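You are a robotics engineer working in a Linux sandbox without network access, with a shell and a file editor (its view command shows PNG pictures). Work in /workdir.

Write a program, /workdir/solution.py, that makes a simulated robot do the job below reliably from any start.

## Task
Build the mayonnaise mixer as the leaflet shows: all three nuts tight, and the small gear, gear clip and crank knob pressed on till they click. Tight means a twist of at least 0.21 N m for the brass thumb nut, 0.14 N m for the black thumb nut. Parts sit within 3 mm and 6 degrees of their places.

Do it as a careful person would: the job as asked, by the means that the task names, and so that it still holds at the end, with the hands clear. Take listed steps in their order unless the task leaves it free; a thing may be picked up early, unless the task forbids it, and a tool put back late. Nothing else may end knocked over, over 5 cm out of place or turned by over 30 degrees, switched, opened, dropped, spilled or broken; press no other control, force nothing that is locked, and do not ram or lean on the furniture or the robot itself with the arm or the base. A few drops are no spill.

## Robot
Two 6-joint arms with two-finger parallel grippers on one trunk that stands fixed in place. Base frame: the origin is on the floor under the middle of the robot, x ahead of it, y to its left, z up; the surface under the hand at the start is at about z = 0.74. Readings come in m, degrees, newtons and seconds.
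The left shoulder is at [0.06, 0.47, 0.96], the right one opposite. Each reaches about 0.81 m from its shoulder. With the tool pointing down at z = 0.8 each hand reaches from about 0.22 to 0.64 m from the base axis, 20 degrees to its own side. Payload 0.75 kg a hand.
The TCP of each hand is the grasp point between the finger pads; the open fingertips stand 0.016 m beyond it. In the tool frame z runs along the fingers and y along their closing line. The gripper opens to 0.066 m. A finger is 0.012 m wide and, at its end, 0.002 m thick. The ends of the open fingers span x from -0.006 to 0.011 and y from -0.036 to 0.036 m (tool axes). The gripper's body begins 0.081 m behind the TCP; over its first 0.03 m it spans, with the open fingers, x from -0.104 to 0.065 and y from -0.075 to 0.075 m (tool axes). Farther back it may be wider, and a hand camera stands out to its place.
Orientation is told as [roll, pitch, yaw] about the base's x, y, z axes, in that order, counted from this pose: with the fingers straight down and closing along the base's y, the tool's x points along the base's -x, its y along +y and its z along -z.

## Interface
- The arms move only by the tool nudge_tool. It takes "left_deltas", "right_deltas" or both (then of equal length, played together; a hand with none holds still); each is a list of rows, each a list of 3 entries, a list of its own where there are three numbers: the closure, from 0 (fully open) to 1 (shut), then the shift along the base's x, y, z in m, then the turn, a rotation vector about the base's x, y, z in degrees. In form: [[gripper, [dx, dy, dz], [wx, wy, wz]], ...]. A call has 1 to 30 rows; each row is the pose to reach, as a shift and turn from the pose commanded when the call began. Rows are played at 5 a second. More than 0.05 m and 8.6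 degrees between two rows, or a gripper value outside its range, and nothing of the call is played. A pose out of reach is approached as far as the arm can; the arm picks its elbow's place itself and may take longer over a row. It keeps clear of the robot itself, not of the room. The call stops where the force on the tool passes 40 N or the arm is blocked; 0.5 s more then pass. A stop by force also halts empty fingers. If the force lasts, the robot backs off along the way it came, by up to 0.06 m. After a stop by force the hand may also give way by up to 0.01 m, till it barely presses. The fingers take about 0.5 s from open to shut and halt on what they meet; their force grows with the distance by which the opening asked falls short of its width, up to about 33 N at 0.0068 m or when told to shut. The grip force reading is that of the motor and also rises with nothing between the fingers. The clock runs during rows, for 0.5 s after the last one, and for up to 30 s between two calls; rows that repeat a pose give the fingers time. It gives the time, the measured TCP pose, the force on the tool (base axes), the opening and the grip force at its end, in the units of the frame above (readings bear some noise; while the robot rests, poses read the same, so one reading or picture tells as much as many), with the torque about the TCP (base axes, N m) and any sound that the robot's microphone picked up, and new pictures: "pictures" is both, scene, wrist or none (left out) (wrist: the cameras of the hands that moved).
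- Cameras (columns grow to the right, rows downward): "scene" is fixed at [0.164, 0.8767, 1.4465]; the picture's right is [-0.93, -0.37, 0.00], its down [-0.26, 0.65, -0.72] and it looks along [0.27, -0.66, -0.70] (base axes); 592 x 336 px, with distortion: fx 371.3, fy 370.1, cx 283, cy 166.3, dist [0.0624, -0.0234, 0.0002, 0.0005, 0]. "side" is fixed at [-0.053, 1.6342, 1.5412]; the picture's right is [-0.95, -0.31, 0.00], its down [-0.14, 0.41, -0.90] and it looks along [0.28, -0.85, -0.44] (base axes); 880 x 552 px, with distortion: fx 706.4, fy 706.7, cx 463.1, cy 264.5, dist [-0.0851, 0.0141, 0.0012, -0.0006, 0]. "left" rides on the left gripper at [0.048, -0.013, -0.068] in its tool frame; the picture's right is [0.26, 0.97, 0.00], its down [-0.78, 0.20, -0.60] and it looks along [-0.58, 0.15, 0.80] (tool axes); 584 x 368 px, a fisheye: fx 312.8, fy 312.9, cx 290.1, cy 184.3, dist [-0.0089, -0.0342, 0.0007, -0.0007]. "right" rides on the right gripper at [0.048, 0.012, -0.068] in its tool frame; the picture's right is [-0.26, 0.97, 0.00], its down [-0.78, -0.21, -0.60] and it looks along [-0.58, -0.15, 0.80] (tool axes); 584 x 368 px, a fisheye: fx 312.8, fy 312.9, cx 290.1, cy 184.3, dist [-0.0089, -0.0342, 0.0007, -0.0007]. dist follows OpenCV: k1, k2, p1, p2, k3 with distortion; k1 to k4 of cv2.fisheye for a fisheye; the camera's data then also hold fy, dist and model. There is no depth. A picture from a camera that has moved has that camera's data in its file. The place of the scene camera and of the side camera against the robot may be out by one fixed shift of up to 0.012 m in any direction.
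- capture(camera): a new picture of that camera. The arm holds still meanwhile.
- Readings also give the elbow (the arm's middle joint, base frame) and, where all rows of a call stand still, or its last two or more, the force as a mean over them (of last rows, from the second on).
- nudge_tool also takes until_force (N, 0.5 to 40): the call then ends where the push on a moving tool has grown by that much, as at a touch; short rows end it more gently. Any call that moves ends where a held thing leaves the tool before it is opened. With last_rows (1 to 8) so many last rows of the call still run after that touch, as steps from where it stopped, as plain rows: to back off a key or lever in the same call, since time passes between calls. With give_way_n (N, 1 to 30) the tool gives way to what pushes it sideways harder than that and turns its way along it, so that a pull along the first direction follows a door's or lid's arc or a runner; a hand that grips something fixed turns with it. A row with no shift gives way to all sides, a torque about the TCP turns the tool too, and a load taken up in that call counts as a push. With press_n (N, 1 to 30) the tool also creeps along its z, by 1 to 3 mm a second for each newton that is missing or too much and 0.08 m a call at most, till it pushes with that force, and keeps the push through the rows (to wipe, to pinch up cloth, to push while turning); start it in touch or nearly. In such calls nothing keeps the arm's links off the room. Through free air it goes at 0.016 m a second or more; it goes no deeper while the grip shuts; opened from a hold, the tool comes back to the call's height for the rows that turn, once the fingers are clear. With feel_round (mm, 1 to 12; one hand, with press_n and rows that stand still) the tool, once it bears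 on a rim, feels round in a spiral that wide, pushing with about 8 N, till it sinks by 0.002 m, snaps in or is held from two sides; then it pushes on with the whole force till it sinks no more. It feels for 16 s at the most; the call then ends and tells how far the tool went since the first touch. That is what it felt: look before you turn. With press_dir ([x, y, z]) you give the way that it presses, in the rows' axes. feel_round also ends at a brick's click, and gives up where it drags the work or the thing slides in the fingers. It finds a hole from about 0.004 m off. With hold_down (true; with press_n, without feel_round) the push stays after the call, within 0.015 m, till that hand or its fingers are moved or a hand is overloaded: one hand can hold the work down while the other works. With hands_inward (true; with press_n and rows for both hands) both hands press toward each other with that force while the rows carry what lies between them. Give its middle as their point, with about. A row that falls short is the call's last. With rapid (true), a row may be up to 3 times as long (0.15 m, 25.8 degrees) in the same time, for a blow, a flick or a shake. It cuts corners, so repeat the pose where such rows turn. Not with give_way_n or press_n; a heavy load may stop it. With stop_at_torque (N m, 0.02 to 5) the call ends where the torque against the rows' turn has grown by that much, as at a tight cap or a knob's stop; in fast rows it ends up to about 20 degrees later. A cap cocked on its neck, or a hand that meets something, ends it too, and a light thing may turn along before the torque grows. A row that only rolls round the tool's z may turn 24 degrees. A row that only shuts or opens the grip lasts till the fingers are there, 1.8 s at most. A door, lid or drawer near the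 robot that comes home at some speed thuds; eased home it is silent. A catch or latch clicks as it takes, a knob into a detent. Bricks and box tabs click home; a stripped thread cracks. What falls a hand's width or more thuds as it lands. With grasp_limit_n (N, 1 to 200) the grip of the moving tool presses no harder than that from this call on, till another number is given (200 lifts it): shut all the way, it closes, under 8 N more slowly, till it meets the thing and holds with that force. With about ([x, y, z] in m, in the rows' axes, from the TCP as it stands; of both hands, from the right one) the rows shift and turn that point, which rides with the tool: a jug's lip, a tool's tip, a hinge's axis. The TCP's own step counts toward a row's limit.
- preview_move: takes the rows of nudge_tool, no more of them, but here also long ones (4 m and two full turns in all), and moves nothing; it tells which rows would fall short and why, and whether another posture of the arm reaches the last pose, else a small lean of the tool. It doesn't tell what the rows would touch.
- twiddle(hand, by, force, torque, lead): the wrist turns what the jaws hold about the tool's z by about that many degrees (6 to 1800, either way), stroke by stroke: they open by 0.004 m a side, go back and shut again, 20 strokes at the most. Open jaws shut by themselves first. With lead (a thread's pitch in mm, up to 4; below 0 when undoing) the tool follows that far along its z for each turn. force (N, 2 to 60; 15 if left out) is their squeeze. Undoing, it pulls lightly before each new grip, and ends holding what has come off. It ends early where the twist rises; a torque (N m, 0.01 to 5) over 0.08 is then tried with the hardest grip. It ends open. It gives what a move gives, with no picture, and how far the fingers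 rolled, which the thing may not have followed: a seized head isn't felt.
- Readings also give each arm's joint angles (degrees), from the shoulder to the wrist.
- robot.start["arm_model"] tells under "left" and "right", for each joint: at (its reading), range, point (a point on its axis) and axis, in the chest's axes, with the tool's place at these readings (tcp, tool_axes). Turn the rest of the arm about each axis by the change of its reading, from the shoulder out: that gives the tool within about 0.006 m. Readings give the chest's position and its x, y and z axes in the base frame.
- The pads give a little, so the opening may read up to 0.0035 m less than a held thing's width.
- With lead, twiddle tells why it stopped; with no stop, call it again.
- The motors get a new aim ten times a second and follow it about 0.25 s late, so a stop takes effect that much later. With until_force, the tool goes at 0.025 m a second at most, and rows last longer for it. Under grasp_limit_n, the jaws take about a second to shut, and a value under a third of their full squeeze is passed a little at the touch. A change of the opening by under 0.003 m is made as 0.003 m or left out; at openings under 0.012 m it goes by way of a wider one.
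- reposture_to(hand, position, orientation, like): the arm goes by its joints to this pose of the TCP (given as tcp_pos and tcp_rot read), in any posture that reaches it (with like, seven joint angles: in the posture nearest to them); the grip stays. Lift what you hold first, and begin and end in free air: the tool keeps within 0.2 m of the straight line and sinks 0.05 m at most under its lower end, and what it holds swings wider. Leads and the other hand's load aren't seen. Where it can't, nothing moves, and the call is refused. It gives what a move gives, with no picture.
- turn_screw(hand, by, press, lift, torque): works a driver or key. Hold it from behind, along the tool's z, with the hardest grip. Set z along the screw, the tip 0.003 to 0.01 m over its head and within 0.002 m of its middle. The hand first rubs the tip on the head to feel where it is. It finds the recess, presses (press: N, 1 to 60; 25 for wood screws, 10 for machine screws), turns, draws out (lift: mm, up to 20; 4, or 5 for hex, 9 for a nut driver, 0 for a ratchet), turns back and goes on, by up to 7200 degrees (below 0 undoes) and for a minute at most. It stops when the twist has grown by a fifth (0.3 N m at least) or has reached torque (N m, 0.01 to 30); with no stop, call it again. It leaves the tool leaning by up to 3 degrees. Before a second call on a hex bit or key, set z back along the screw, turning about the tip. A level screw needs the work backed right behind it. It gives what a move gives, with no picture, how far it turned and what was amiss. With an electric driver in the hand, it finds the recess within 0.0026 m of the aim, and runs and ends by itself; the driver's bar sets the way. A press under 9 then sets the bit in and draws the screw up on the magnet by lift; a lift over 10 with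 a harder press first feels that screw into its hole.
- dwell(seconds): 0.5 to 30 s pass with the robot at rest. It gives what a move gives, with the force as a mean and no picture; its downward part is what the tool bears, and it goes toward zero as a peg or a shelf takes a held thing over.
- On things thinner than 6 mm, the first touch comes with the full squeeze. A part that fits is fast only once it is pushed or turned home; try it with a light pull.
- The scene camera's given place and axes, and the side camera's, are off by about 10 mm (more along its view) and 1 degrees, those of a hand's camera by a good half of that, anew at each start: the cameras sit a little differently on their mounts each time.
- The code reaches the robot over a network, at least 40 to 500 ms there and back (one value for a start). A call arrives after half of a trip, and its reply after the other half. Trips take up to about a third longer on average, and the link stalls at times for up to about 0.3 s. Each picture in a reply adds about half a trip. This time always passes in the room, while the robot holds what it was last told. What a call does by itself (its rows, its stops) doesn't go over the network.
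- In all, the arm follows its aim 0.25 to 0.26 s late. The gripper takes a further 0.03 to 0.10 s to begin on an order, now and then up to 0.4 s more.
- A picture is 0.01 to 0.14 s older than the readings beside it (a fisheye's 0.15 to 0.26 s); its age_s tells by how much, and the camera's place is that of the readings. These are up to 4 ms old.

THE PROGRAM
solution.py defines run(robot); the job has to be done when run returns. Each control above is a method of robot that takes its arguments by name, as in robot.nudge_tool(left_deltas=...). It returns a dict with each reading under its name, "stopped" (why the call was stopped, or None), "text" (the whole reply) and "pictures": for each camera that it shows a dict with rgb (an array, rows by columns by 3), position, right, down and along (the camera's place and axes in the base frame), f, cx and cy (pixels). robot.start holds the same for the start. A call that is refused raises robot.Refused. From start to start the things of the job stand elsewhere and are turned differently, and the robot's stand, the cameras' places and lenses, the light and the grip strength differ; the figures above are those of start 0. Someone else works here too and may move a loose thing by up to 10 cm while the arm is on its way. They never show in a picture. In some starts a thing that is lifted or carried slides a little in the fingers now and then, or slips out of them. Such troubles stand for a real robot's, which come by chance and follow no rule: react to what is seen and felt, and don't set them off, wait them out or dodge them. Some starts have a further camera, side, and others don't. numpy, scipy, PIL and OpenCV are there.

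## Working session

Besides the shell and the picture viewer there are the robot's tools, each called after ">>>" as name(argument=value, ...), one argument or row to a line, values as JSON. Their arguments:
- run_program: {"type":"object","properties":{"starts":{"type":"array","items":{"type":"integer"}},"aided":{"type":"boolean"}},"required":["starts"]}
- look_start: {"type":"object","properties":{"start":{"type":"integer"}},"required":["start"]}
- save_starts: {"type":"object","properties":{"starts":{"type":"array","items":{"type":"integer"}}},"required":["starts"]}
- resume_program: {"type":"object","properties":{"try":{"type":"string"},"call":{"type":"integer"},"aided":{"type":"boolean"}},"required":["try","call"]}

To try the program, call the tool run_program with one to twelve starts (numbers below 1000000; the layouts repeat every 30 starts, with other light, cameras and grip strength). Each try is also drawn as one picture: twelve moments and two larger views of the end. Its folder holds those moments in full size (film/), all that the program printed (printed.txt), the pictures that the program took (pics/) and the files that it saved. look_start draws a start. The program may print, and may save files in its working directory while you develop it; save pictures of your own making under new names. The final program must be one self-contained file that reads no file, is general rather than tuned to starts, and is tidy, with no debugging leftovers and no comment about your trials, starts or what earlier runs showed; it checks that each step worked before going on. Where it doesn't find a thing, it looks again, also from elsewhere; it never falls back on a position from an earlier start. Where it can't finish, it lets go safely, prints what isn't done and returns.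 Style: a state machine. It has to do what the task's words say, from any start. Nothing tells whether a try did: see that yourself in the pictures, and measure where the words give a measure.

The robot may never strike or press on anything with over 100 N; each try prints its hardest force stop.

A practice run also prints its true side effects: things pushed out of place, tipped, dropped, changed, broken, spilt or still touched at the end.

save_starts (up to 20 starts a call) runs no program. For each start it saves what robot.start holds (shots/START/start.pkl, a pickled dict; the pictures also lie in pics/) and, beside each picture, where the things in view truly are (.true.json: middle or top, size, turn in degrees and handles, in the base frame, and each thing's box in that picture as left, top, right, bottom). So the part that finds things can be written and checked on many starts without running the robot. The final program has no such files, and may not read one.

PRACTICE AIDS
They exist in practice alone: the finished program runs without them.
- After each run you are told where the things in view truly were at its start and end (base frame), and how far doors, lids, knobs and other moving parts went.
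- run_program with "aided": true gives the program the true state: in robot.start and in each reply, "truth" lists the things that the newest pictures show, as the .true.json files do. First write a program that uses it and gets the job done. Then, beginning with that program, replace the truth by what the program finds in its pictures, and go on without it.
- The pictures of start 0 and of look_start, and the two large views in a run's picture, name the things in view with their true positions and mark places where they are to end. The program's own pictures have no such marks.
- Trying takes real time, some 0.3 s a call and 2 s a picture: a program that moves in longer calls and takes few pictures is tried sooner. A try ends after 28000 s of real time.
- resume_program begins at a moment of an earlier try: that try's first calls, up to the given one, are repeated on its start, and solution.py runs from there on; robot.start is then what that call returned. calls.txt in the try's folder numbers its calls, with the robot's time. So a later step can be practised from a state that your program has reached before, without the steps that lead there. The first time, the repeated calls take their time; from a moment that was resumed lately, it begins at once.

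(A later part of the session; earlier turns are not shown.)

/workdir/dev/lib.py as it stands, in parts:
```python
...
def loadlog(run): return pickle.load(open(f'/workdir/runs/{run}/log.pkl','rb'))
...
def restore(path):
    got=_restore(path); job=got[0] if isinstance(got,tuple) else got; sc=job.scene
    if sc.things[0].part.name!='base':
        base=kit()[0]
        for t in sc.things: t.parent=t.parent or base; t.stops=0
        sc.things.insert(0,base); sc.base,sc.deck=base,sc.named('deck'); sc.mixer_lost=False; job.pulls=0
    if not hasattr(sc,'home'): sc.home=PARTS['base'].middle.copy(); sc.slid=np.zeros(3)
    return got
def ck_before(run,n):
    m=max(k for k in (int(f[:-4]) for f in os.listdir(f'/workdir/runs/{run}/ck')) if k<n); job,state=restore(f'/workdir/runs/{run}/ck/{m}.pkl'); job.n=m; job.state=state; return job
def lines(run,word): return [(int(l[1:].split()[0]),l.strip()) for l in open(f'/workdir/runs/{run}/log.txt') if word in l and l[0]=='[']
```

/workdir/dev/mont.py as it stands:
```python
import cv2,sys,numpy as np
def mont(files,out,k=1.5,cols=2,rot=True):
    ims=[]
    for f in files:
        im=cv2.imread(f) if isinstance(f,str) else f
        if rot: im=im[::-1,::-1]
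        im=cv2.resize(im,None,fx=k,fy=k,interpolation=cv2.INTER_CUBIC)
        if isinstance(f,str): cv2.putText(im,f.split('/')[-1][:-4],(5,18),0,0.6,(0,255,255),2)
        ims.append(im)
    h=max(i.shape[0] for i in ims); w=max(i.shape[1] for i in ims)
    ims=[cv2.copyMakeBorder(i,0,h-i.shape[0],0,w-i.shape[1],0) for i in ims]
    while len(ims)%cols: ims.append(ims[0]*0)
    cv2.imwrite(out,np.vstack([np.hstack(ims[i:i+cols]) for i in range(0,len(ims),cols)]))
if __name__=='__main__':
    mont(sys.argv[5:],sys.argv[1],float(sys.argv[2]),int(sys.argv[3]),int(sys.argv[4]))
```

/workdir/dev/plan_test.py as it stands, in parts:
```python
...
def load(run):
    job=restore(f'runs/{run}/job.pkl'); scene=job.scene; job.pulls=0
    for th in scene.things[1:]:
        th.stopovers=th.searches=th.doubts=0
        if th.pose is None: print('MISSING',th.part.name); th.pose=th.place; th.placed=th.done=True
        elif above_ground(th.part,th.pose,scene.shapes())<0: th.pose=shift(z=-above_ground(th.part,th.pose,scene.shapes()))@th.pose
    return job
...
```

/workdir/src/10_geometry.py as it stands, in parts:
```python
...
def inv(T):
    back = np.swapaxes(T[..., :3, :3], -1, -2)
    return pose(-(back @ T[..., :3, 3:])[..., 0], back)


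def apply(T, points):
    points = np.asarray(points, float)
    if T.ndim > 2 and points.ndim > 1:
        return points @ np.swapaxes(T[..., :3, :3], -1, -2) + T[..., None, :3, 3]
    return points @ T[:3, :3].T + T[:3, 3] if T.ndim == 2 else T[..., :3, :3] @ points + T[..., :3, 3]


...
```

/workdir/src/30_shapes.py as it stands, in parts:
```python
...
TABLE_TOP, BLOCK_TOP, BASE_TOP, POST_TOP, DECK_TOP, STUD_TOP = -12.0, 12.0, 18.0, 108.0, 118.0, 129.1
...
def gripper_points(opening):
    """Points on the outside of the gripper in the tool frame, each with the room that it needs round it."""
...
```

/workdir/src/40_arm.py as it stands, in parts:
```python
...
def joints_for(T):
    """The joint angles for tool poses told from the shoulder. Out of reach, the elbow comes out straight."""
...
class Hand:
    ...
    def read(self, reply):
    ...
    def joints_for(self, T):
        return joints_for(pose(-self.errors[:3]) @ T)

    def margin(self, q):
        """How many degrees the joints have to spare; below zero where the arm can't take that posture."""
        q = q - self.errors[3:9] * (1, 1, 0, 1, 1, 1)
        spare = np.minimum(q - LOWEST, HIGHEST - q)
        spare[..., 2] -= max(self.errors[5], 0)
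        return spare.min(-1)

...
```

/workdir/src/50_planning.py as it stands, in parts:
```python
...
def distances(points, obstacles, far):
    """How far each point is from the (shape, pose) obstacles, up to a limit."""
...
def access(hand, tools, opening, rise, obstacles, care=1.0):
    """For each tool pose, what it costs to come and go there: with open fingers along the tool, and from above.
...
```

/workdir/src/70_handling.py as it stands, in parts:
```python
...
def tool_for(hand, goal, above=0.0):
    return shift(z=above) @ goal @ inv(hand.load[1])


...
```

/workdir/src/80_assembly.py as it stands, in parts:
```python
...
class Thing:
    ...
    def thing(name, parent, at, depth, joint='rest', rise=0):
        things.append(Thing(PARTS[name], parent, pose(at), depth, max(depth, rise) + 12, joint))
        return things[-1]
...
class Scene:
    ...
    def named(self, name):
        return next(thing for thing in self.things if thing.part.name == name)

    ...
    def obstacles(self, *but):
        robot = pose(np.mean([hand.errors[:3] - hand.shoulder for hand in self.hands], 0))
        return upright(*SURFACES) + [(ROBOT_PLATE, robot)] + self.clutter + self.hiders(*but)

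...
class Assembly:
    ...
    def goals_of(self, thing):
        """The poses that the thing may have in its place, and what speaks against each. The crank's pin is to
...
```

View /workdir/v/a.png

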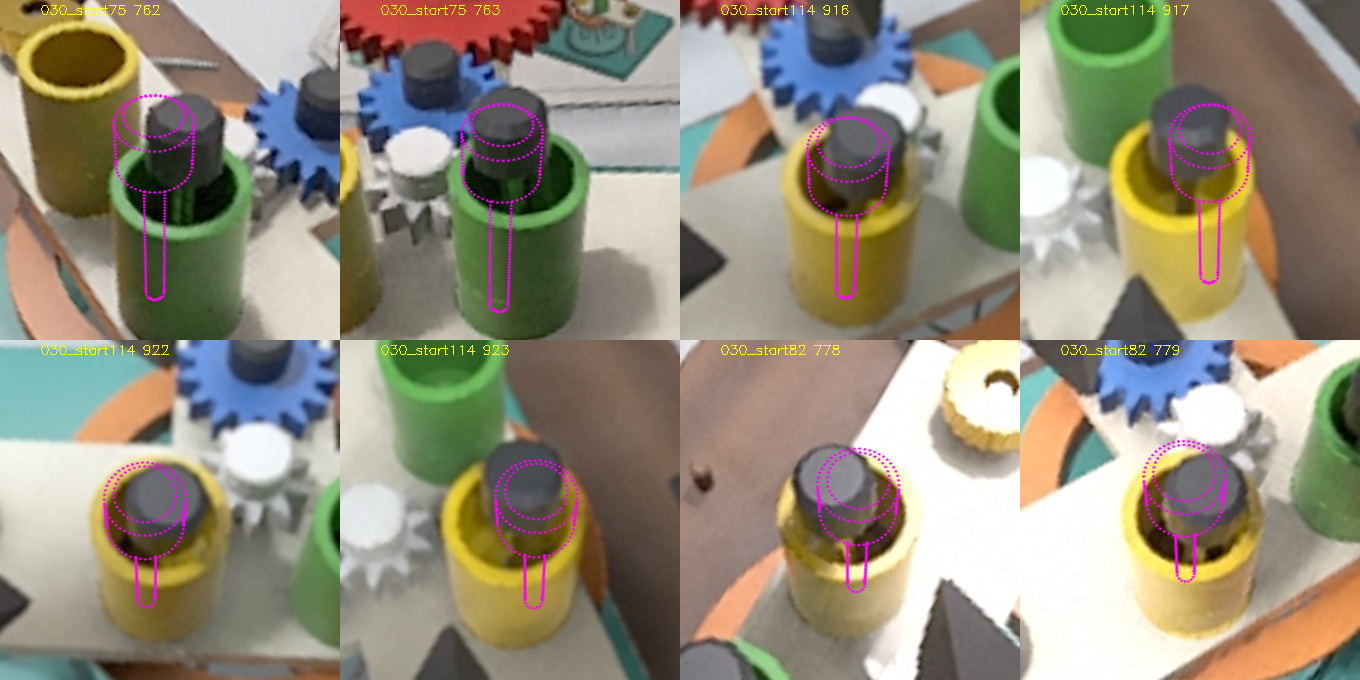

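```bash
cd /workdir; export OMP_NUM_THREADS=1 OPENBLAS_NUM_THREADS=1; cat > dev/t2.py <<'EOF'
exec(open('/workdir/dev/lib.py').read())
L=loadlog('030_start75')
for c in L['calls']:
    if c['n'] in(681,682,685,688): 
        r=c['rep']; print(c['n'],len(c['kw']['left_deltas']),r['left_joint angles'],r['left_tcp_pos'],r['left_tcp_rot'],{k:v for k,v in r.items() if 'reach' in k})
job=ck_before('030_start75',682); h=job.hand; sc=job.scene; print(job.state,h.errors[3:9])
goals,extra=job.goals_of(job.thing); cost=access(h,goals@inv(h.load[1]),job.grip.opening,job.thing.rise,sc.obstacles()); g=goals[cost.argmin()]; print(cost.min())
for up in (0,52,64): q=h.joints_for(tool_for(h,g,up)); print(up,q-h.errors[3:9],h.margin(q))
for run in ('030_start78','030_start79','030_start86','030_start127','030_start114'):
    L=loadlog(run); n=lines(run,'held up')[0][0]; print(run,[l for _,l in lines(run,'plan') if _<n][-1][:100]); print([l for _,l in lines(run,'last look') if _<n][-1][:100])
    for c in L['calls']:
        if n-4<c['n']<=n+0:
            k=[k for k in c['kw'] if 'deltas' in k][0]; s=k[:-7]; r=c['rep']; print('  ',c['n'],(np.array(c['kw'][k][-1][1])*1000).round(1),(np.array(r[s+'_tcp_pos'])*1000).round(1),r[s+'_contact_force'],r['stopped'])
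EOF
python3 dev/t2.py
```

```text
681 7 [27.1, 52.2, 0.0, 59.0, 10.3, 89.5, -146.5] [0.4748, 0.218, 0.8051] [-3.5, -22.7, -170.8] {}
682 23 [40.3, 54.9, 0.0, 35.0, 10.7, 125.5, -58.4] [0.3945, 0.1471, 0.9242] [-36.0, 8.1, -104.7] {'left hand out of reach, approached as far as the arm can': 'row 13 (row 13: joint 5 at its end (1 is at the shoulder); short by 0.009 m and 6.0 degrees)'}
685 11 [41.1, 54.9, 0.0, 36.4, 10.6, 125.6, -54.9] [0.3864, 0.1452, 0.92] [-36.9, 10.9, -102.9] {'left hand out of reach, approached as far as the arm can': 'row 2 (row 2: joint 5 at its end (1 is at the shoulder); short by 0.01 m and 7.0 degrees)'}
688 11 [41.8, 54.2, 0.0, 38.3, 10.6, 125.4, -51.4] [0.3795, 0.1443, 0.9192] [-37.2, 13.5, -100.8] {'left hand out of reach, approached as far as the arm can': 'row 2 (row 2: joint 5 at its end (1 is at the shoulder); short by 0.009 m and 7.0 degrees)'}
carry_part [ 0.43 -0.58  0.63 -1.71 -0.71  3.44]
inf
0 [-51.75  74.43  10.69  -9.05 154.42 -15.71] -32.41701168659213
52 [-51.75  70.8   10.69 -10.64 157.97 -17.46] -35.966187741483395
64 [-51.75  69.98  10.69 -11.08 158.77 -17.93] -36.77372162620287
030_start78 [45 200s cpu129] plan left 2.37 least 1.01 1.23 lean -28 [53.2  0.  62. ] 24
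[46 203s cpu129] last look 0.58 576 [ 0.82  1.21 -0.8   0.03 -0.2  -0.  ]
   49 [ 0.8 -1.1 16.2] [553.7 145.7 837.8] [4.8, -3.5, -3.8] None
   50 [  8.2  -0.5 -35.5] [562.1 143.  824.5] [-19.3, 14.0, 10.5] None
   51 [ -3.7   3.6 -10.1] [564.  142.9 825.7] [-8.1, 7.1, 16.7] None
   52 [-0.6  0.9 -5.2] [563.7 143.4 825.8] [-14.2, 13.2, 20.1] None
030_start79 [44 163s cpu123] plan left 2.46 least 0.99 0.99 lean -28 [53.2  0.  62. ] 24
[45 168s cpu123] last look 0.57 580 [ 0.21  1.26 -0.24  0.13 -0.51 -0.  ]
   47 [-4.2  5.8 -8.2] [502.7  90.7 835.4] [0.6, -1.1, 2.8] None
   48 [ 13.1  -6.5 -12.2] [509.7  87.2 823. ] [-15.0, 14.9, 9.4] None
   49 [-2.9  4.3 -9.5] [511.2  86.7 823.7] [-10.9, 11.6, 14.9] None
   50 [-0.   1.2 -4.3] [511.8  86.1 823.6] [-11.8, 11.3, 16.8] None
030_start86 [46 180s cpu122] plan left 2.5 least 0.99 1.02 lean -28 [53.2  0.  62. ] 24
[47 185s cpu122] last look 0.61 543 [ 0.56  1.41 -0.65  0.24 -0.49  0.  ]
   49 [-2.4  3.3 -7.1] [500.3  83.5 835.6] [-1.4, 1.6, 2.2] None
   50 [ 12.5  -6.7 -12.2] [508.5  78.2 825.2] [-15.7, 14.1, 8.7] None
   51 [-2.7  4.9 -9.9] [509.5  77.7 826.1] [-7.8, 9.2, 14.7] None
   52 [-0.1  1.4 -5. ] [510.   77.7 826.6] [-10.3, 10.4, 18.7] None
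030_start127 [44 187s cpu117] plan left 2.36 least 1.0 1.21 lean -28 [53.2  0.  62. ] 24
[45 191s cpu117] last look 0.61 579 [ 1.1   0.68 -1.01  0.   -0.24 -0.  ]
   48 [ 0.5 -0.7 16.4] [551.3 142.9 837.3] [0.7, -2.0, -4.8] None
   49 [  8.5  -1.3 -34.6] [560.  139.4 825.4] [-19.8, 13.5, 10.6] None
   50 [-3.1  3.9 -9.8] [561.9 138.5 826.2] [-11.7, 8.4, 16.4] None
   51 [-0.3  1.2 -4.6] [561.5 138.9 825.8] [-16.3, 12.7, 18.7] None
030_start114 [582 1318s cpu214] plan left inf least 2.6 2.12 lean 0 [ 0.   0.  10.5] 40.6
[583 1324s cpu214] last look 0.6 170 [-0.64  0.32  0.81 -2.96  7.36  0.13]
   585 [-2.   1.  -0.2] [409.  -15.  792.1] [-6.2, -8.2, 1.1] None
   586 [ -0.7   6.3 -19.1] [412.8  -8.6 777.1] [1.1, 1.8, 2.0] None
   587 [  0.5 -11.   -7.8] [410.1 -14.1 770.6] [1.6, 1.1, 2.8] None
   588 [ 4.3  5.5 18.3] [409.3 -16.2 768.4] [2.2, 4.1, -4.6] None
```

```bash
cd /workdir; grep -v "STATE\|aimed\|entering\|seating\|stroke\|sight\|calibr\|claim" runs/030_start111/log.txt | awk '/CHECK collar/{f=1} f' | cut -c1-170 | head -60; cat dev/slips.py | head -30
```

```text
[156 477s cpu169] CHECK collar 0.92 629 [-2.62  0.11 -0.28] 0.23 TRUE [-1 -1 93] z [ 86 100] tilt 0
[156 477s cpu170] route 6 -0.6 16.45 38.99 16.45
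[157 480s cpu170] route 14 -1.4 14.11 14.11 16.9
[158 484s cpu173] spot small gear 0.73 286 [-0.46  0.06 -1.09] 0.6 -1.24
[158 484s cpu176] spot needle 0.4 182 [  9.8   -3.17 -15.68] 105.22 0.31
[158 484s cpu176] pull right [-29.49 -20.65   0.  ] 5.8 [-15. -85.  40.] -44 120.0
[158 484s cpu176] route 8 -0.8 15.81 15.81 16.93
[160 499s cpu176] last look 0.45 639 [ 0.3  -0.15  0.22  0.1   0.09  0.15]
[164 504s cpu176] gripped 17.7 17.4 [-0.23  0.49  1.16 -0.17 -0.9   0.07] 33.4
[165 505s cpu176] drag 6.0 [-0.98 -0.03 -0.  ] [-0.19  0.17 -0.34 -0.33] 17.7 [17.6, 7.2, -8.7] [[0.505, -0.452, 0.785, -90.0, 0]]
[166 506s cpu176] drag 8.0 [-2.91 -0.92 -0.  ] [-0.2   0.17 -0.24 -0.28] 17.7 [18.5, 8.0, -8.8] [[0.505, -0.452, 0.785, -90.0, 0]]
[167 507s cpu176] drag 8.91 [-6.06 -1.94 -0.  ] [-0.13  0.19 -0.09 -0.17] 17.7 [18.5, 7.9, -7.6] [[0.505, -0.452, 0.785, -90.0, 0]]
[168 508s cpu176] drag 8.91 [-8.78 -2.87 -0.  ] [-0.13  0.2  -0.09 -0.05] 17.7 [17.8, 9.6, -8.6] [[0.505, -0.452, 0.785, -90.0, 0]]
[169 509s cpu176] drag 9.21 [-11.7   -3.98  -0.  ] [-0.23  0.31 -0.09  0.02] 17.7 [18.2, 9.9, -6.8] [[0.504, -0.452, 0.785, -90.0, 0]]
[170 510s cpu176] drag 9.27 [-13.63  -4.52  -0.  ] [-0.23  0.11 -0.05 -0.09] 17.7 [17.1, 9.9, -7.4] [[0.504, -0.452, 0.785, -90.0, 0]]
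[171 512s cpu176] drag 10.48 [-16.36  -5.64  -0.  ] [-0.24  0.07  0.02  0.09] 17.5 [17.0, 10.4, -6.7] [[0.504, -0.452, 0.785, -90.0, 0]]
[172 513s cpu176] drag 10.77 [-18.37  -6.86  -0.  ] [-0.15  0.11 -0.04  0.14] 17.5 [16.4, 11.3, -9.0] [[0.504, -0.452, 0.785, -90.0, 0]]
[173 514s cpu176] drag 11.54 [-20.38  -8.25   0.  ] [ 0.03  0.18 -0.05  0.3 ] 17.5 [17.6, 10.3, -9.2] [[0.504, -0.452, 0.785, -90.0, 0]]
[174 515s cpu176] drag 12.19 [-22.93 -10.29  -0.  ] [-0.16  0.1  -0.02  0.32] 17.5 [16.1, 11.4, -8.7] [[0.504, -0.453, 0.785, -90.0, 0]]
[175 516s cpu177] drag 12.19 [-24.52 -11.6   -0.  ] [-0.18  0.13  0.04  0.4 ] 17.5 [16.6, 11.7, -8.0] [[0.503, -0.453, 0.785, -90.0, 0]]
[176 517s cpu177] drag 13.22 [-27.45 -14.55  -0.  ] [-0.17 -0.04 -0.1   0.33] 17.5 [14.7, 11.8, -6.8] [[0.503, -0.454, 0.785, -90.0, 0]]
[177 518s cpu177] drag 13.22 [-27.84 -15.66   0.  ] [ 0.02 -0.03 -0.18  0.31] 17.5 [12.6, 14.9, -7.6] [[0.502, -0.454, 0.785, -90.0, 0]]
[178 519s cpu177] drag 15.04 [-29.57 -20.28  -0.  ] [-0.09  0.07 -0.14  0.19] 17.5 [10.2, 12.5, -6.9] [[0.501, -0.458, 0.785, -90.0, 0]]
[183 529s cpu177] tray 0.95 183 [-2.69 -6.43  0.03 -0.07 -0.05 -0.15] [-29.57 -20.38  -0.  ]
[185 535s cpu188] mixer 0.58 1340 [ 9.17 -1.92 -0.41  0.02 -0.16 -6.64] base [-26.85 -14.02] 0.15
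[185 535s cpu188] BASE TRUE [  36 -256   33] z [12 54] tilt 0 [-90.0]
[188 559s cpu189] spot small gear 0.75 360 [0.74 0.82 0.2 ] 1.24 -0.12
[188 559s cpu191] spot needle 0.22 375 [12.44 -6.87  2.32] 174.78 1.52
[188 559s cpu192] stopover 5.24 ('right', -20, array([-143.,  220.,    0.]), np.float64(0.0))
[189 570s cpu192] last look 0.75 159 [-0.05 -0.75 -0.11 -0.37 -1.05 -0.18]
[194 576s cpu192] gripped 15.4 16.8 [-0.92  0.48  0.36  0.04 -0.33  0.14] 32.8
[195 578s cpu192] in hand 0.41 129 15.4 [-0.97 -0.18 -0.01  0.11 -1.37 -0.46]
[197 584s cpu193] in hand 0.36 133 15.4 [0.23 0.24 1.07 0.49 4.31 2.07]
[199 587s cpu193] put down [ 1.39 -0.35  0.04 -0.14 -0.43  0.12]
[204 601s cpu196] spot needle 0.12 450 [-14.84   9.73   8.85] 74.74 0.12
[204 601s cpu196] SETBACK the needle is not where it was
[206 611s cpu199] spot deck 0.94 1339 [-0.48 -0.23  0.82] 0.08 0.69
[206 611s cpu201] spot large gear 0.44 512 [-0.98 -0.    0.03] 0.19 -0.11
[206 611s cpu201] plan right 2.17 least 1.05 1.09 lean 0 [26.  0.  5.] 58.2
[207 618s cpu201] last look 0.85 461 [-0.3  -0.21  0.69  0.18  0.13  0.16]
[210 622s cpu201] gripped 43.5 44.2 [ 0.33  1.15  0.8   0.02  0.19 -0.14] 32.9
[211 624s cpu201] in hand 0.69 396 43.5 [-0.03 -0.19 -0.33  0.12 -0.05  0.1 ]
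[213 630s cpu202] in hand 0.69 395 43.5 [ 0.07 -0.01  0.01 -0.02  0.07  0.02]
[213 630s cpu202] parent 0.0 0 [0. 0. 0. 0. 0. 0.]
[223 647s cpu202] CHECK deck 0.89 1371 [-0.92  0.04  0.64] 0.14 TRUE [ 13 -26 129] z [108 150] tilt 0
[225 656s cpu203] spot brass nut 0.66 367 [ 0.73 -0.02  3.92] 0.66 -1.56
[225 656s cpu205] spot large gear 0.6 669 [-0.13 -1.   -0.09] 0.38 -0.37
[225 656s cpu205] plan right 2.61 least 1.35 1.1 lean -10 [ 0.   0.  10.5] 43.4
[226 663s cpu205] last look 0.61 182 [-0.41 -0.45 -1.1   0.82 -0.78 -0.  ]
[229 667s cpu205] gripped 28.5 29.4 [-1.1   0.97  0.73 -0.02  0.04  0.15] 33.0
[230 669s cpu205] in hand 0.42 141 28.5 [-0.18  0.04 -0.54  1.05 -0.32 -0.49]
[231 672s cpu205] SETBACK the right arm did not get through (stopped in row 9 (right hand): the held thing left the tool; the commanded pose is now the measured one)
[236 685s cpu230] SETBACK the brass nut is not to be seen
[264 786s cpu255] SETBACK the brass nut is not to be seen
[269 824s cpu275] SETBACK the brass nut is not to be seen
[297 918s cpu301] SETBACK the brass nut is not to be seen
[302 956s cpu324] SETBACK the brass nut is not to be seen
[302 956s cpu324] SKIPPED brass nut
[304 986s cpu325] spot brass nut 0.64 367 [-0.33 -1.16 -1.07] 0.33 -1.12
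[304 986s cpu326] plan right 2.31 least 1.24 1.07 lean 0 [ 0.   0.  10.5] 43.4
exec(open('/workdir/dev/lib.py').read())
import re
for f in sorted(glob.glob('runs/0*_start*/log.pkl')):
    run=f.split('/')[1]; st=int(run.split('start')[1])
    if int(run[:3])<int(sys.argv[1]): continue
    log=loadlog(run); O=true_origin(st); lines=open(f'runs/{run}/log.txt').read().split('\n'); calls=log['calls']
    states=[(int(l[1:].split()[0]),l.split('STATE ')[1]) for l in lines if 'STATE ' in l]
    for i,c in enumerate(calls):
        r=c['rep']
        if 'left the' in str(r.get('stopped')):
            hand='left' if 'left_deltas' in c['kw'] else 'right'; st_=[s for n,s in states if n<c['n']][-1]; name=st_.split(' ',1)[1]
            after=[t for d in calls[i+1:i+8] for t in d['rep'].get('truth',[]) if t['name']==TRUE.get(name,name)][-2:]
            print(run,c['n'],st_,'tcp',(np.array(r[hand+'_tcp_pos'])*1000-O).round(),'->',{(tuple((np.array(t['centre'])*1000-O).round().tolist()),t['tilt']) for t in after},r.get('heard',''))
```

```bash
cd /workdir; export OMP_NUM_THREADS=1 OPENBLAS_NUM_THREADS=1; python3 dev/slips.py 22 | cut -c1-200; sed -n 1,37p src/30_shapes.py; cat > dev/t2.py <<'EOF'
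exec(open('/workdir/dev/lib.py').read())
for run in ('030_start78','030_start79','030_start86','030_start127'):
    n=lines(run,'held up')[0][0]; job=restore(f'runs/{run}/ck/{n}.pkl')[0]; h=job.hand; T=h.tool; sc=job.scene; jar=sc.named('jar')
    print(run,T[:3,3],T[:3,2],'stud top in tool',apply(inv(T),(-15,85,STUD_TOP)),'opening',h.opening)
    P=gripper_points(h.opening)
    for s,S in sc.obstacles():
        d=distances(apply(T,P[:,:3]),[(s,S)],30)-P[:,3]
        if d.min()<12: print('   ',[t.part.name for t in sc.things if t.part.shape is s],d.min().round(1),P[d.argmin()])
EOF
python3 dev/t2.py
```

```text
024_start54 440 carry_part middle gear tcp [ 73. -50. 199.] -> {((76.0, -68.0, 23.0), 0)} thud
024_start58 94 take_part collar tcp [139. 352.  51.] -> {((94.0, 339.0, 7.0), 0)} 
024_start59 51 take_part jar tcp [ 40. 156.  92.] -> {((54.0, 194.0, 37.0), 0)} 
024_start62 134 take_part brass nut tcp [-158.  -96.   61.] -> {((-166.0, -384.0, 7.0), 0), ((-170.0, -94.0, 7.0), 0)} 
024_start62 166 carry_part brass nut tcp [ -27. -270.  144.] -> {((-78.0, -306.0, 14.0), 149), ((-170.0, -94.0, 7.0), 0)} 
024_start67 273 turn_nut brass nut tcp [-19.  82. 150.] -> {((-13.0, 84.0, 125.0), 0), ((-147.0, -412.0, -2.0), 24)} 
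026_start68 117 carry_part beater tcp [-144.  140.  198.] -> {((-132.0, 167.0, 61.0), 7)} 
026_start68 134 carry_part beater tcp [-141.  139.  200.] -> {((-135.0, 168.0, 62.0), 10)} 
026_start68 150 carry_part beater tcp [-143.  141.  201.] -> {((-142.0, 173.0, 62.0), 12)} 
026_start68 363 carry_part brass nut tcp [-68. -72. 210.] -> {((-66.0, -154.0, 7.0), 180), ((-173.0, -365.0, 7.0), 0)} thud
030_start106 402 carry_part large gear tcp [ -67. -159.  236.] -> {((-70.0, -151.0, 11.0), 0)} thud
030_start111 96 put_down collar tcp [-33. 248.  51.] -> {((20.0, 235.0, 7.0), 0)} 
030_start111 111 take_part collar tcp [-30. 243.  51.] -> {((17.0, 233.0, 7.0), 0)} 
030_start111 127 take_part collar tcp [ 42. 186.  51.] -> {((16.0, 231.0, 7.0), 0)} 
030_start111 231 carry_part brass nut tcp [-67. -33. 237.] -> set() thud, thud, thud, thud
030_start127 867 carry_part needle tcp [-54. 275. 160.] -> {((-40.0, 60.0, 147.0), 4), ((-47.0, 343.0, 6.0), 83)} 
# ----------------------------------------------------------------------------
# The shapes of the gripper, the mixer's base and what stands round it.
# ----------------------------------------------------------------------------
FINGERTIP, FULL_OPENING = 16.0, 66.0
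POSTS = ((-15, 85), (-15, -85), (93.8, 0))
TABLE_TOP, BLOCK_TOP, BASE_TOP, POST_TOP, DECK_TOP, STUD_TOP = -12.0, 12.0, 18.0, 108.0, 118.0, 129.1


def finger_shape(opening):
    """Both fingers in the tool frame, as they look."""
    s = Shape()
    for side in (1, -1):
        def at(x, y, z):
            return np.array([x, side * (y + opening / 2), z])
        near, far, near_out, far_out = at(8.9, -0.2, 14.4), at(-1, -0.2, 14.4), at(8.9, 1.4, 14.4), at(-1, 1.4, 14.4)
        knee, knee_out, back = at(16.4, 3.9, -24), at(16.4, 18.9, -24), at(-20.3, 5.1, -40)
        s.line(near, far, weight=2).line(near_out, knee_out).line(far, back).line(near, knee, weight=0.5)
        s.hull([near, far, near_out, far_out, knee, knee_out, back, at(-31, 8, -70), at(-31, 32, -70),
                at(19, 8, -70), at(19, 32, -70)])
        s.hull([at(x, y, z) for x, z in ((16, -24), (23, -31), (26.5, -40), (25, -52), (10, -60), (5, -30))
                for y in (4.5, 25)])
    return s


def gripper_points(opening):
    """Points on the outside of the gripper in the tool frame, each with the room that it needs round it."""
    points = []
    for z in (16, 12, 7, 1, -7, -15, -24, -33, -43, -55, -68):
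        x0, x1, y0, y1, room = (np.interp(-z, (-16, 0, 24, 40, 70), ends) for ends in (
            (-6, -7, -15, -21, -31), (9, 12, 16.5, 26.5, 26.5), (0, 0, 4, 5, 8), (2, 8, 19, 27, 40), (0, 0, 1, 2, 4)))
        points += [(x, side * (y + opening / 2), z, room) for x in (x0, (x0 + x1) / 2, x1) for y in (y0, y1) for side in (1, -1)]
    for xs, ys, zs in (((-28, 0, 28), np.linspace(-75, 75, 7), (-83, -112)), ((-104, -80, -55), (-24, 0, 24), (-83, -130)),
                       ((34, 49, 64), (-33, -11, 11, 33), (-62, -98)), ((-35, 35), (-35, 35), (-145, -180, -215))):
        points += zip(*grid(xs, ys, zs, [8]))
    return np.array(points)


030_start78 [ 48.15 138.33  72.29] [ 0.48 -0.12 -0.87] stud top in tool [ 12.6  -67.41 -73.19] opening 23.400000000000002
    ['base'] 8.1 [ 28. -75. -83.   8.]
    ['jar'] 7.8 [-6.  11.7 16.   0. ]
030_start79 [ 48.07 136.18  71.21] [ 0.48 -0.12 -0.87] stud top in tool [ 11.6 -65.4 -74.4] opening 24.0
    ['base'] 8.0 [  0. -75. -83.   8.]
    ['jar'] 6.4 [-6. 12. 16.  0.]
030_start86 [ 48.66 136.78  72.52] [ 0.48 -0.12 -0.87] stud top in tool [ 12.85 -65.9  -73.67] opening 23.900000000000002
    ['base'] 8.3 [ 28. -75. -83.   8.]
    ['jar'] 6.5 [-6.   11.95 16.    0.  ]
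030_start127 [ 47.47 137.28  70.57] [ 0.47 -0.12 -0.87] stud top in tool [ 11.6  -66.53 -74.16] opening 24.400000000000002
    ['base'] 7.8 [  0. -75. -83.   8.]
    ['jar'] 7.0 [-6.  12.2 16.   0. ]
```

```bash
cd /workdir; grep -v "STATE\|aimed\|entering\|seating\|stroke\|sight\|calibr\|claim\|route" runs/030_start111/log.txt | awk '/CHECK beater/{f=1} f' | cut -c1-150 | head -24; for s in 77 78 114; do echo == $s; grep -v "STATE\|aimed\|entering\|seating\|sight\|calibr\|claim\|route" runs/030_start$s/log.txt | grep -B5 -A3 "SETBACK.*black nut" | cut -c1-170 | head -24; done; echo == 127;  grep -v "STATE\|sight\|calibr\|claim\|route" runs/030_start127/log.txt | grep -B8 -A8 "SETBACK.*black nut" | cut -c1-150;  grep -v "STATE\|sight\|calibr\|claim\|route" runs/030_start127/log.txt | grep -B5 -A5 "SETBACK.*middle gear" | cut -c1-150; echo == 75; grep -v "STATE\|sight\|calibr\|claim\|route" runs/030_start75/log.txt | grep -B5 -A4 "SETBACK.*missed" | cut -c1-150
```

```text
[86 274s cpu141] CHECK beater 0.55 1122 [-1.82  0.68  0.01] 0.23 TRUE [-1  0 79] z [ 23 134] tilt 0
[89 287s cpu142] spot collar 0.89 751 [ 0.27  0.16 -0.69] 0.04 -0.69
[89 287s cpu142] plan left inf least 1.13 1.03 lean 0 [51.1  0.  10. ] 28.1
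[89 287s cpu142] stopover 6.57 ('left', 0, array([  1., 208.,   0.]), np.float64(0.0))
[90 292s cpu143] last look 0.8 135 [-0.56  0.11 -0.57  0.18 -0.14 -0.  ]
[94 297s cpu143] gripped 12.3 14.1 [ 0.5  -1.3  -0.54 -0.03 -0.05  0.29] 33.2
[95 299s cpu143] in hand 0.83 64 12.3 [ 0.51  0.84 -0.4   0.34  0.23 -0.46]
[96 302s cpu143] SETBACK the left arm did not get through (stopped in row 7 (left hand): the held thing left the tool; the commanded pose is now the m
[103 323s cpu149] spot collar 0.91 600 [-0.3  -0.09 -0.47] 0.28 -0.71
[103 323s cpu149] plan right 3.12 least 1.37 1.03 lean -28 [51.1  0.  10. ] 28.1
[105 333s cpu149] last look 0.91 318 [ 0.84  0.22 -0.42 -0.04 -0.04 -0.  ]
[110 339s cpu149] gripped 13.3 14.1 [-1.5   0.32 -0.59 -0.22 -0.46  0.11] 32.5
[111 341s cpu149] SETBACK the right hand did not get through (stopped in row 6 (right hand): the held thing left the tool; the commanded pose is now t
[119 375s cpu158] spot collar 0.91 595 [-0.82 -0.26 -0.54] 0.3 -0.79
[119 375s cpu159] plan right 3.16 least 1.37 1.03 lean -20 [51.1  0.  10. ] 28.1
[122 390s cpu159] last look 0.91 226 [ 0.59 -0.12 -0.08  0.01  0.04  0.  ]
[126 395s cpu159] gripped 13.3 14.1 [-0.09  0.99  0.96 -0.06 -0.12 -0.03] 33.0
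[127 397s cpu159] SETBACK the right hand did not get through (stopped in row 7 (right hand): the held thing left the tool; the commanded pose is now t
[135 430s cpu168] spot collar 0.91 600 [ 0.07  0.65 -0.34] 0.22 -0.52
[135 430s cpu168] plan right 3.2 least 1.37 1.03 lean -20 [51.1  0.  10. ] 28.1
[137 441s cpu168] last look 0.91 310 [ 0.66 -0.05 -0.18  0.02  0.04 -0.  ]
[140 445s cpu168] gripped 11.8 14.1 [-1.12 -0.47 -0.05 -0.17 -0.02 -0.06] 32.8
[141 447s cpu168] in hand 0.82 199 11.8 [-0.03  0.35 -0.21  0.12 -0.01 -0.03]
[143 453s cpu169] in hand 0.74 202 11.8 [-0.05 -0.08  0.19  0.09  0.04  0.26]
== 77
[553 1380s cpu192] stroke 13.35 2069.94 0 [ 1.63 -0.87 -2.23] [ 2.72 -0.33] 0.1 27.6 None  [39.0]
[557 1390s cpu192] stroke 34.63 2104.57 0 [ 3.87 -2.16  1.74] [ 2.67 -0.32] 0.1 28.3 None  [4.0]
[561 1402s cpu192] stroke 34.95 2139.52 0 [ 3.14 -3.45  1.33] [ 2.71 -0.33] 0.13 27.6 None  [-32.0]
[565 1413s cpu192] stroke 27.45 2166.97 1 [ 2.89 -2.73  1.02] [ 2.96 -0.39] -0.2 27.8 stopped in row 1  [-52.0]
[571 1425s cpu192] stroke 35.68 2202.64 1 [ 7.69 -5.4  -1.07] [ 2.95 -0.39] 0.35 28.0 None  [-54.0]
[574 1429s cpu192] SETBACK the fingers missed the black nut
[578 1439s cpu193] mixer 0.77 830 [-0.61 -7.79  1.58 -0.05  0.09 -4.99] base [-0.26  0.45] -0.05
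[578 1439s cpu193] crank 0.69 -6.41 -6.03
[578 1439s cpu193] CHECK black nut 0.71 339 [-0.55 -0.36 -0.45] 2.27 TRUE [ 92 -15 148] z [141 156] tilt 0
== 78
[660 1677s cpu188] stroke 69.58 1756.37 0 [-0.69 -1.21 -1.1 ] [0.5  1.01] 0.2 33.3 None  [-81.0]
[665 1686s cpu188] stroke 69.94 1826.32 0 [-0.82  0.81 -2.8 ] [0.54 1.36] 0.14 33.4 None  [-153.0]
[669 1694s cpu188] stroke 69.67 1895.99 0 [-0.41 -0.2   2.26] [0.58 1.75] 0.09 32.7 None  [140.0]
[673 1702s cpu188] stroke 70.23 1966.22 0 [-0.2  -0.17  1.09] [0.58 1.71] 0.14 32.9 None  [70.0]
[677 1710s cpu188] stroke 70.0 2036.22 0 [-0.34 -0.36  1.39] [0.62 2.07] 0.11 33.0 None  [0.0]
[682 1717s cpu188] SETBACK the fingers missed the black nut
[686 1727s cpu188] mixer 0.86 570 [1.25 2.16 0.41 0.03 0.18 0.48] base [2.91 3.42] 3.38
[686 1727s cpu189] crank 0.64 4.34 4.43
[686 1727s cpu189] CHECK black nut 0.66 338 [-0.96 -0.02 -0.61] 1.97 TRUE [ 74  34 149] z [141 156] tilt 0
== 114
[577 1296s cpu212] crank 0.69 -2.15 -3.09
[577 1296s cpu213] CHECK large gear 0.69 810 [-0.79 -0.52 -0.27] 0.43 TRUE [ 62 -23 129] z [118 141] tilt 0
[579 1305s cpu213] spot black nut 0.64 329 [-2.7  -4.38 -1.79] 1.53 -2.01
[579 1305s cpu213] plan right 4.59 least 1.31 2.12 lean -52 [ 0.   0.  10.5] 40.6
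[580 1311s cpu213] last look 0.28 205 [-0.56  1.58  0.52  0.61  1.41 -0.  ]
[580 1311s cpu213] SETBACK the black nut is not before the fingers
[582 1318s cpu214] spot black nut 0.57 303 [ 0.83  1.83 -3.91] 8.45 -5.01
[582 1318s cpu214] spot knob 0.84 87 [-0.93 -1.   -0.51] 0.19 -0.53
[582 1318s cpu214] plan left inf least 2.6 2.12 lean 0 [ 0.   0.  10.5] 40.6
[582 1318s cpu214] stopover 8.46 ('right', -10, array([-143., -128.,    0.]), np.float64(0.0))
[583 1324s cpu214] last look 0.6 170 [-0.64  0.32  0.81 -2.96  7.36  0.13]
[588 1330s cpu215] SETBACK the fingers are held up at the black nut
[591 1337s cpu215] spot black nut 0.68 359 [-1.69 -0.37  2.02] 1.3 -2.08
[591 1337s cpu215] spot knob 0.55 273 [-0.75 -0.75  0.78] 1.07 0.63
[591 1337s cpu215] plan right 4.97 least 1.37 2.12 lean -44 [ 0.   0.  10.5] 40.6
== 127
[519 1348s cpu166] in hand 0.6 153 25.9 [ 0.56  0.13 -0.79 -0.07  1.14  0.15]
[521 1354s cpu166] in hand 0.69 154 25.8 [ 0.53  0.14 -0.46 -0.2   0.11  0.38]
[521 1354s cpu166] parent 0.65 50 [ 0.44  0.54 -0.4  -0.05  0.04 -0.01]
[525 1359s cpu166] aimed [-0.69 -0.7  12.09 -0.77 -0.6   0.06]
[526 1360s cpu166] entering 0 0.26 [1.03 0.85]
[527 1362s cpu166] entering 2 -0.49 [0.51 0.11]
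[528 1368s cpu166] entering 3.5 -0.58 [0.57 0.13]
[529 1374s cpu166] entering 5 -0.67 [0.44 0.17]
[530 1379s cpu166] SETBACK the black nut does not go on
[534 1385s cpu167] in hand 0.69 160 25.4 [ 1.63  0.01  0.06 -0.35  0.68  0.79]
[534 1385s cpu167] mixer 0.71 37 [-0.23  1.53  0.18  0.01  0.    0.56] base [-0.99  1.95] -0.9
[534 1385s cpu167] parent 0.71 37 [ 0.49  1.84 -0.17 -0.09  0.1   0.14]
[538 1390s cpu167] aimed [-1.1  -0.36 12.48  1.51 -0.06 -0.11]
[539 1392s cpu167] entering 0 -0.4 [ 0.32 -1.33]
[540 1394s cpu167] entering 2 -2.27 [ 0.08 -0.03]
[540 1394s cpu167] first stroke -325 55 20.0 7.73
[546 1407s cpu167] mixer 0.86 493 [ 0.42  1.23 -0.51  0.12  0.33  0.27] base [-0.99  1.95] -0.9
[398 1067s cpu155] CHECK small gear 0.62 417 [ 0.68  0.04 -0.69] 0.95 TRUE [  0  -2 129] z [118 139] tilt 0
[400 1075s cpu156] spot middle gear 0.86 393 [-10.04  -4.79  -7.91] 0.28 0.17
[400 1075s cpu156] plan right 5.22 least 2.16 2.17 lean -36 [0.  0.  7.5] 58
[401 1082s cpu156] last look 0.83 204 [-0.83 -0.66  0.01  0.29 -0.09  0.14]
[407 1090s cpu156] gripped 0.0 44 [-6.86 -2.8  -6.03  0.96 -0.11 -0.77] 19.4
[407 1090s cpu156] SETBACK the fingers missed the middle gear
[411 1100s cpu157] spot middle gear 0.86 412 [0.74 4.22 0.79] 0.32 0.66
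[411 1100s cpu157] plan right 5.26 least 2.16 2.17 lean -36 [0.  0.  7.5] 58
[412 1107s cpu157] last look 0.83 204 [-0.41 -0.23 -0.15  0.31  0.04  0.05]
[417 1114s cpu157] gripped 43.6 44 [ 0.39 -0.52  1.82  0.32 -0.42  0.27] 23.9
[418 1116s cpu157] in hand 0.81 187 43.6 [-0.94 -0.    0.63 -0.03 -0.13 -0.29]
== 75
[133 391s cpu178] CHECK deck 0.83 1498 [ 0.02 -0.08 -0.28] 0.05 TRUE [ 34   1 129] z [108 150] tilt 0
[135 399s cpu179] spot brass nut 0.61 366 [-1.12  1.25 -2.38] 0.8 -2.5
[135 399s cpu180] plan right 3.0 least 1.15 1.28 lean -28 [ 0.   0.  10.5] 43.4
[136 404s cpu180] last look 0.72 186 [-0.52 -0.35 -0.26 -1.02  0.28  0.  ]
[139 408s cpu180] gripped 0.0 29.4 [-0.35  0.67  1.08 -0.08  0.   -0.03] 25.5
[139 408s cpu180] SETBACK the fingers missed the brass nut
[143 418s cpu181] spot brass nut 0.02 379 [2.45 0.06 5.37] 62.09 0.01
[143 418s cpu181] SETBACK the brass nut is not where it was
[149 436s cpu183] spot brass nut 0.62 359 [-0.34 -0.62  3.2 ] 0.9 -2.02
[149 436s cpu185] spot middle gear 0.81 337 [ 0.15 -0.1  -1.29] 36.0 -1.13
```

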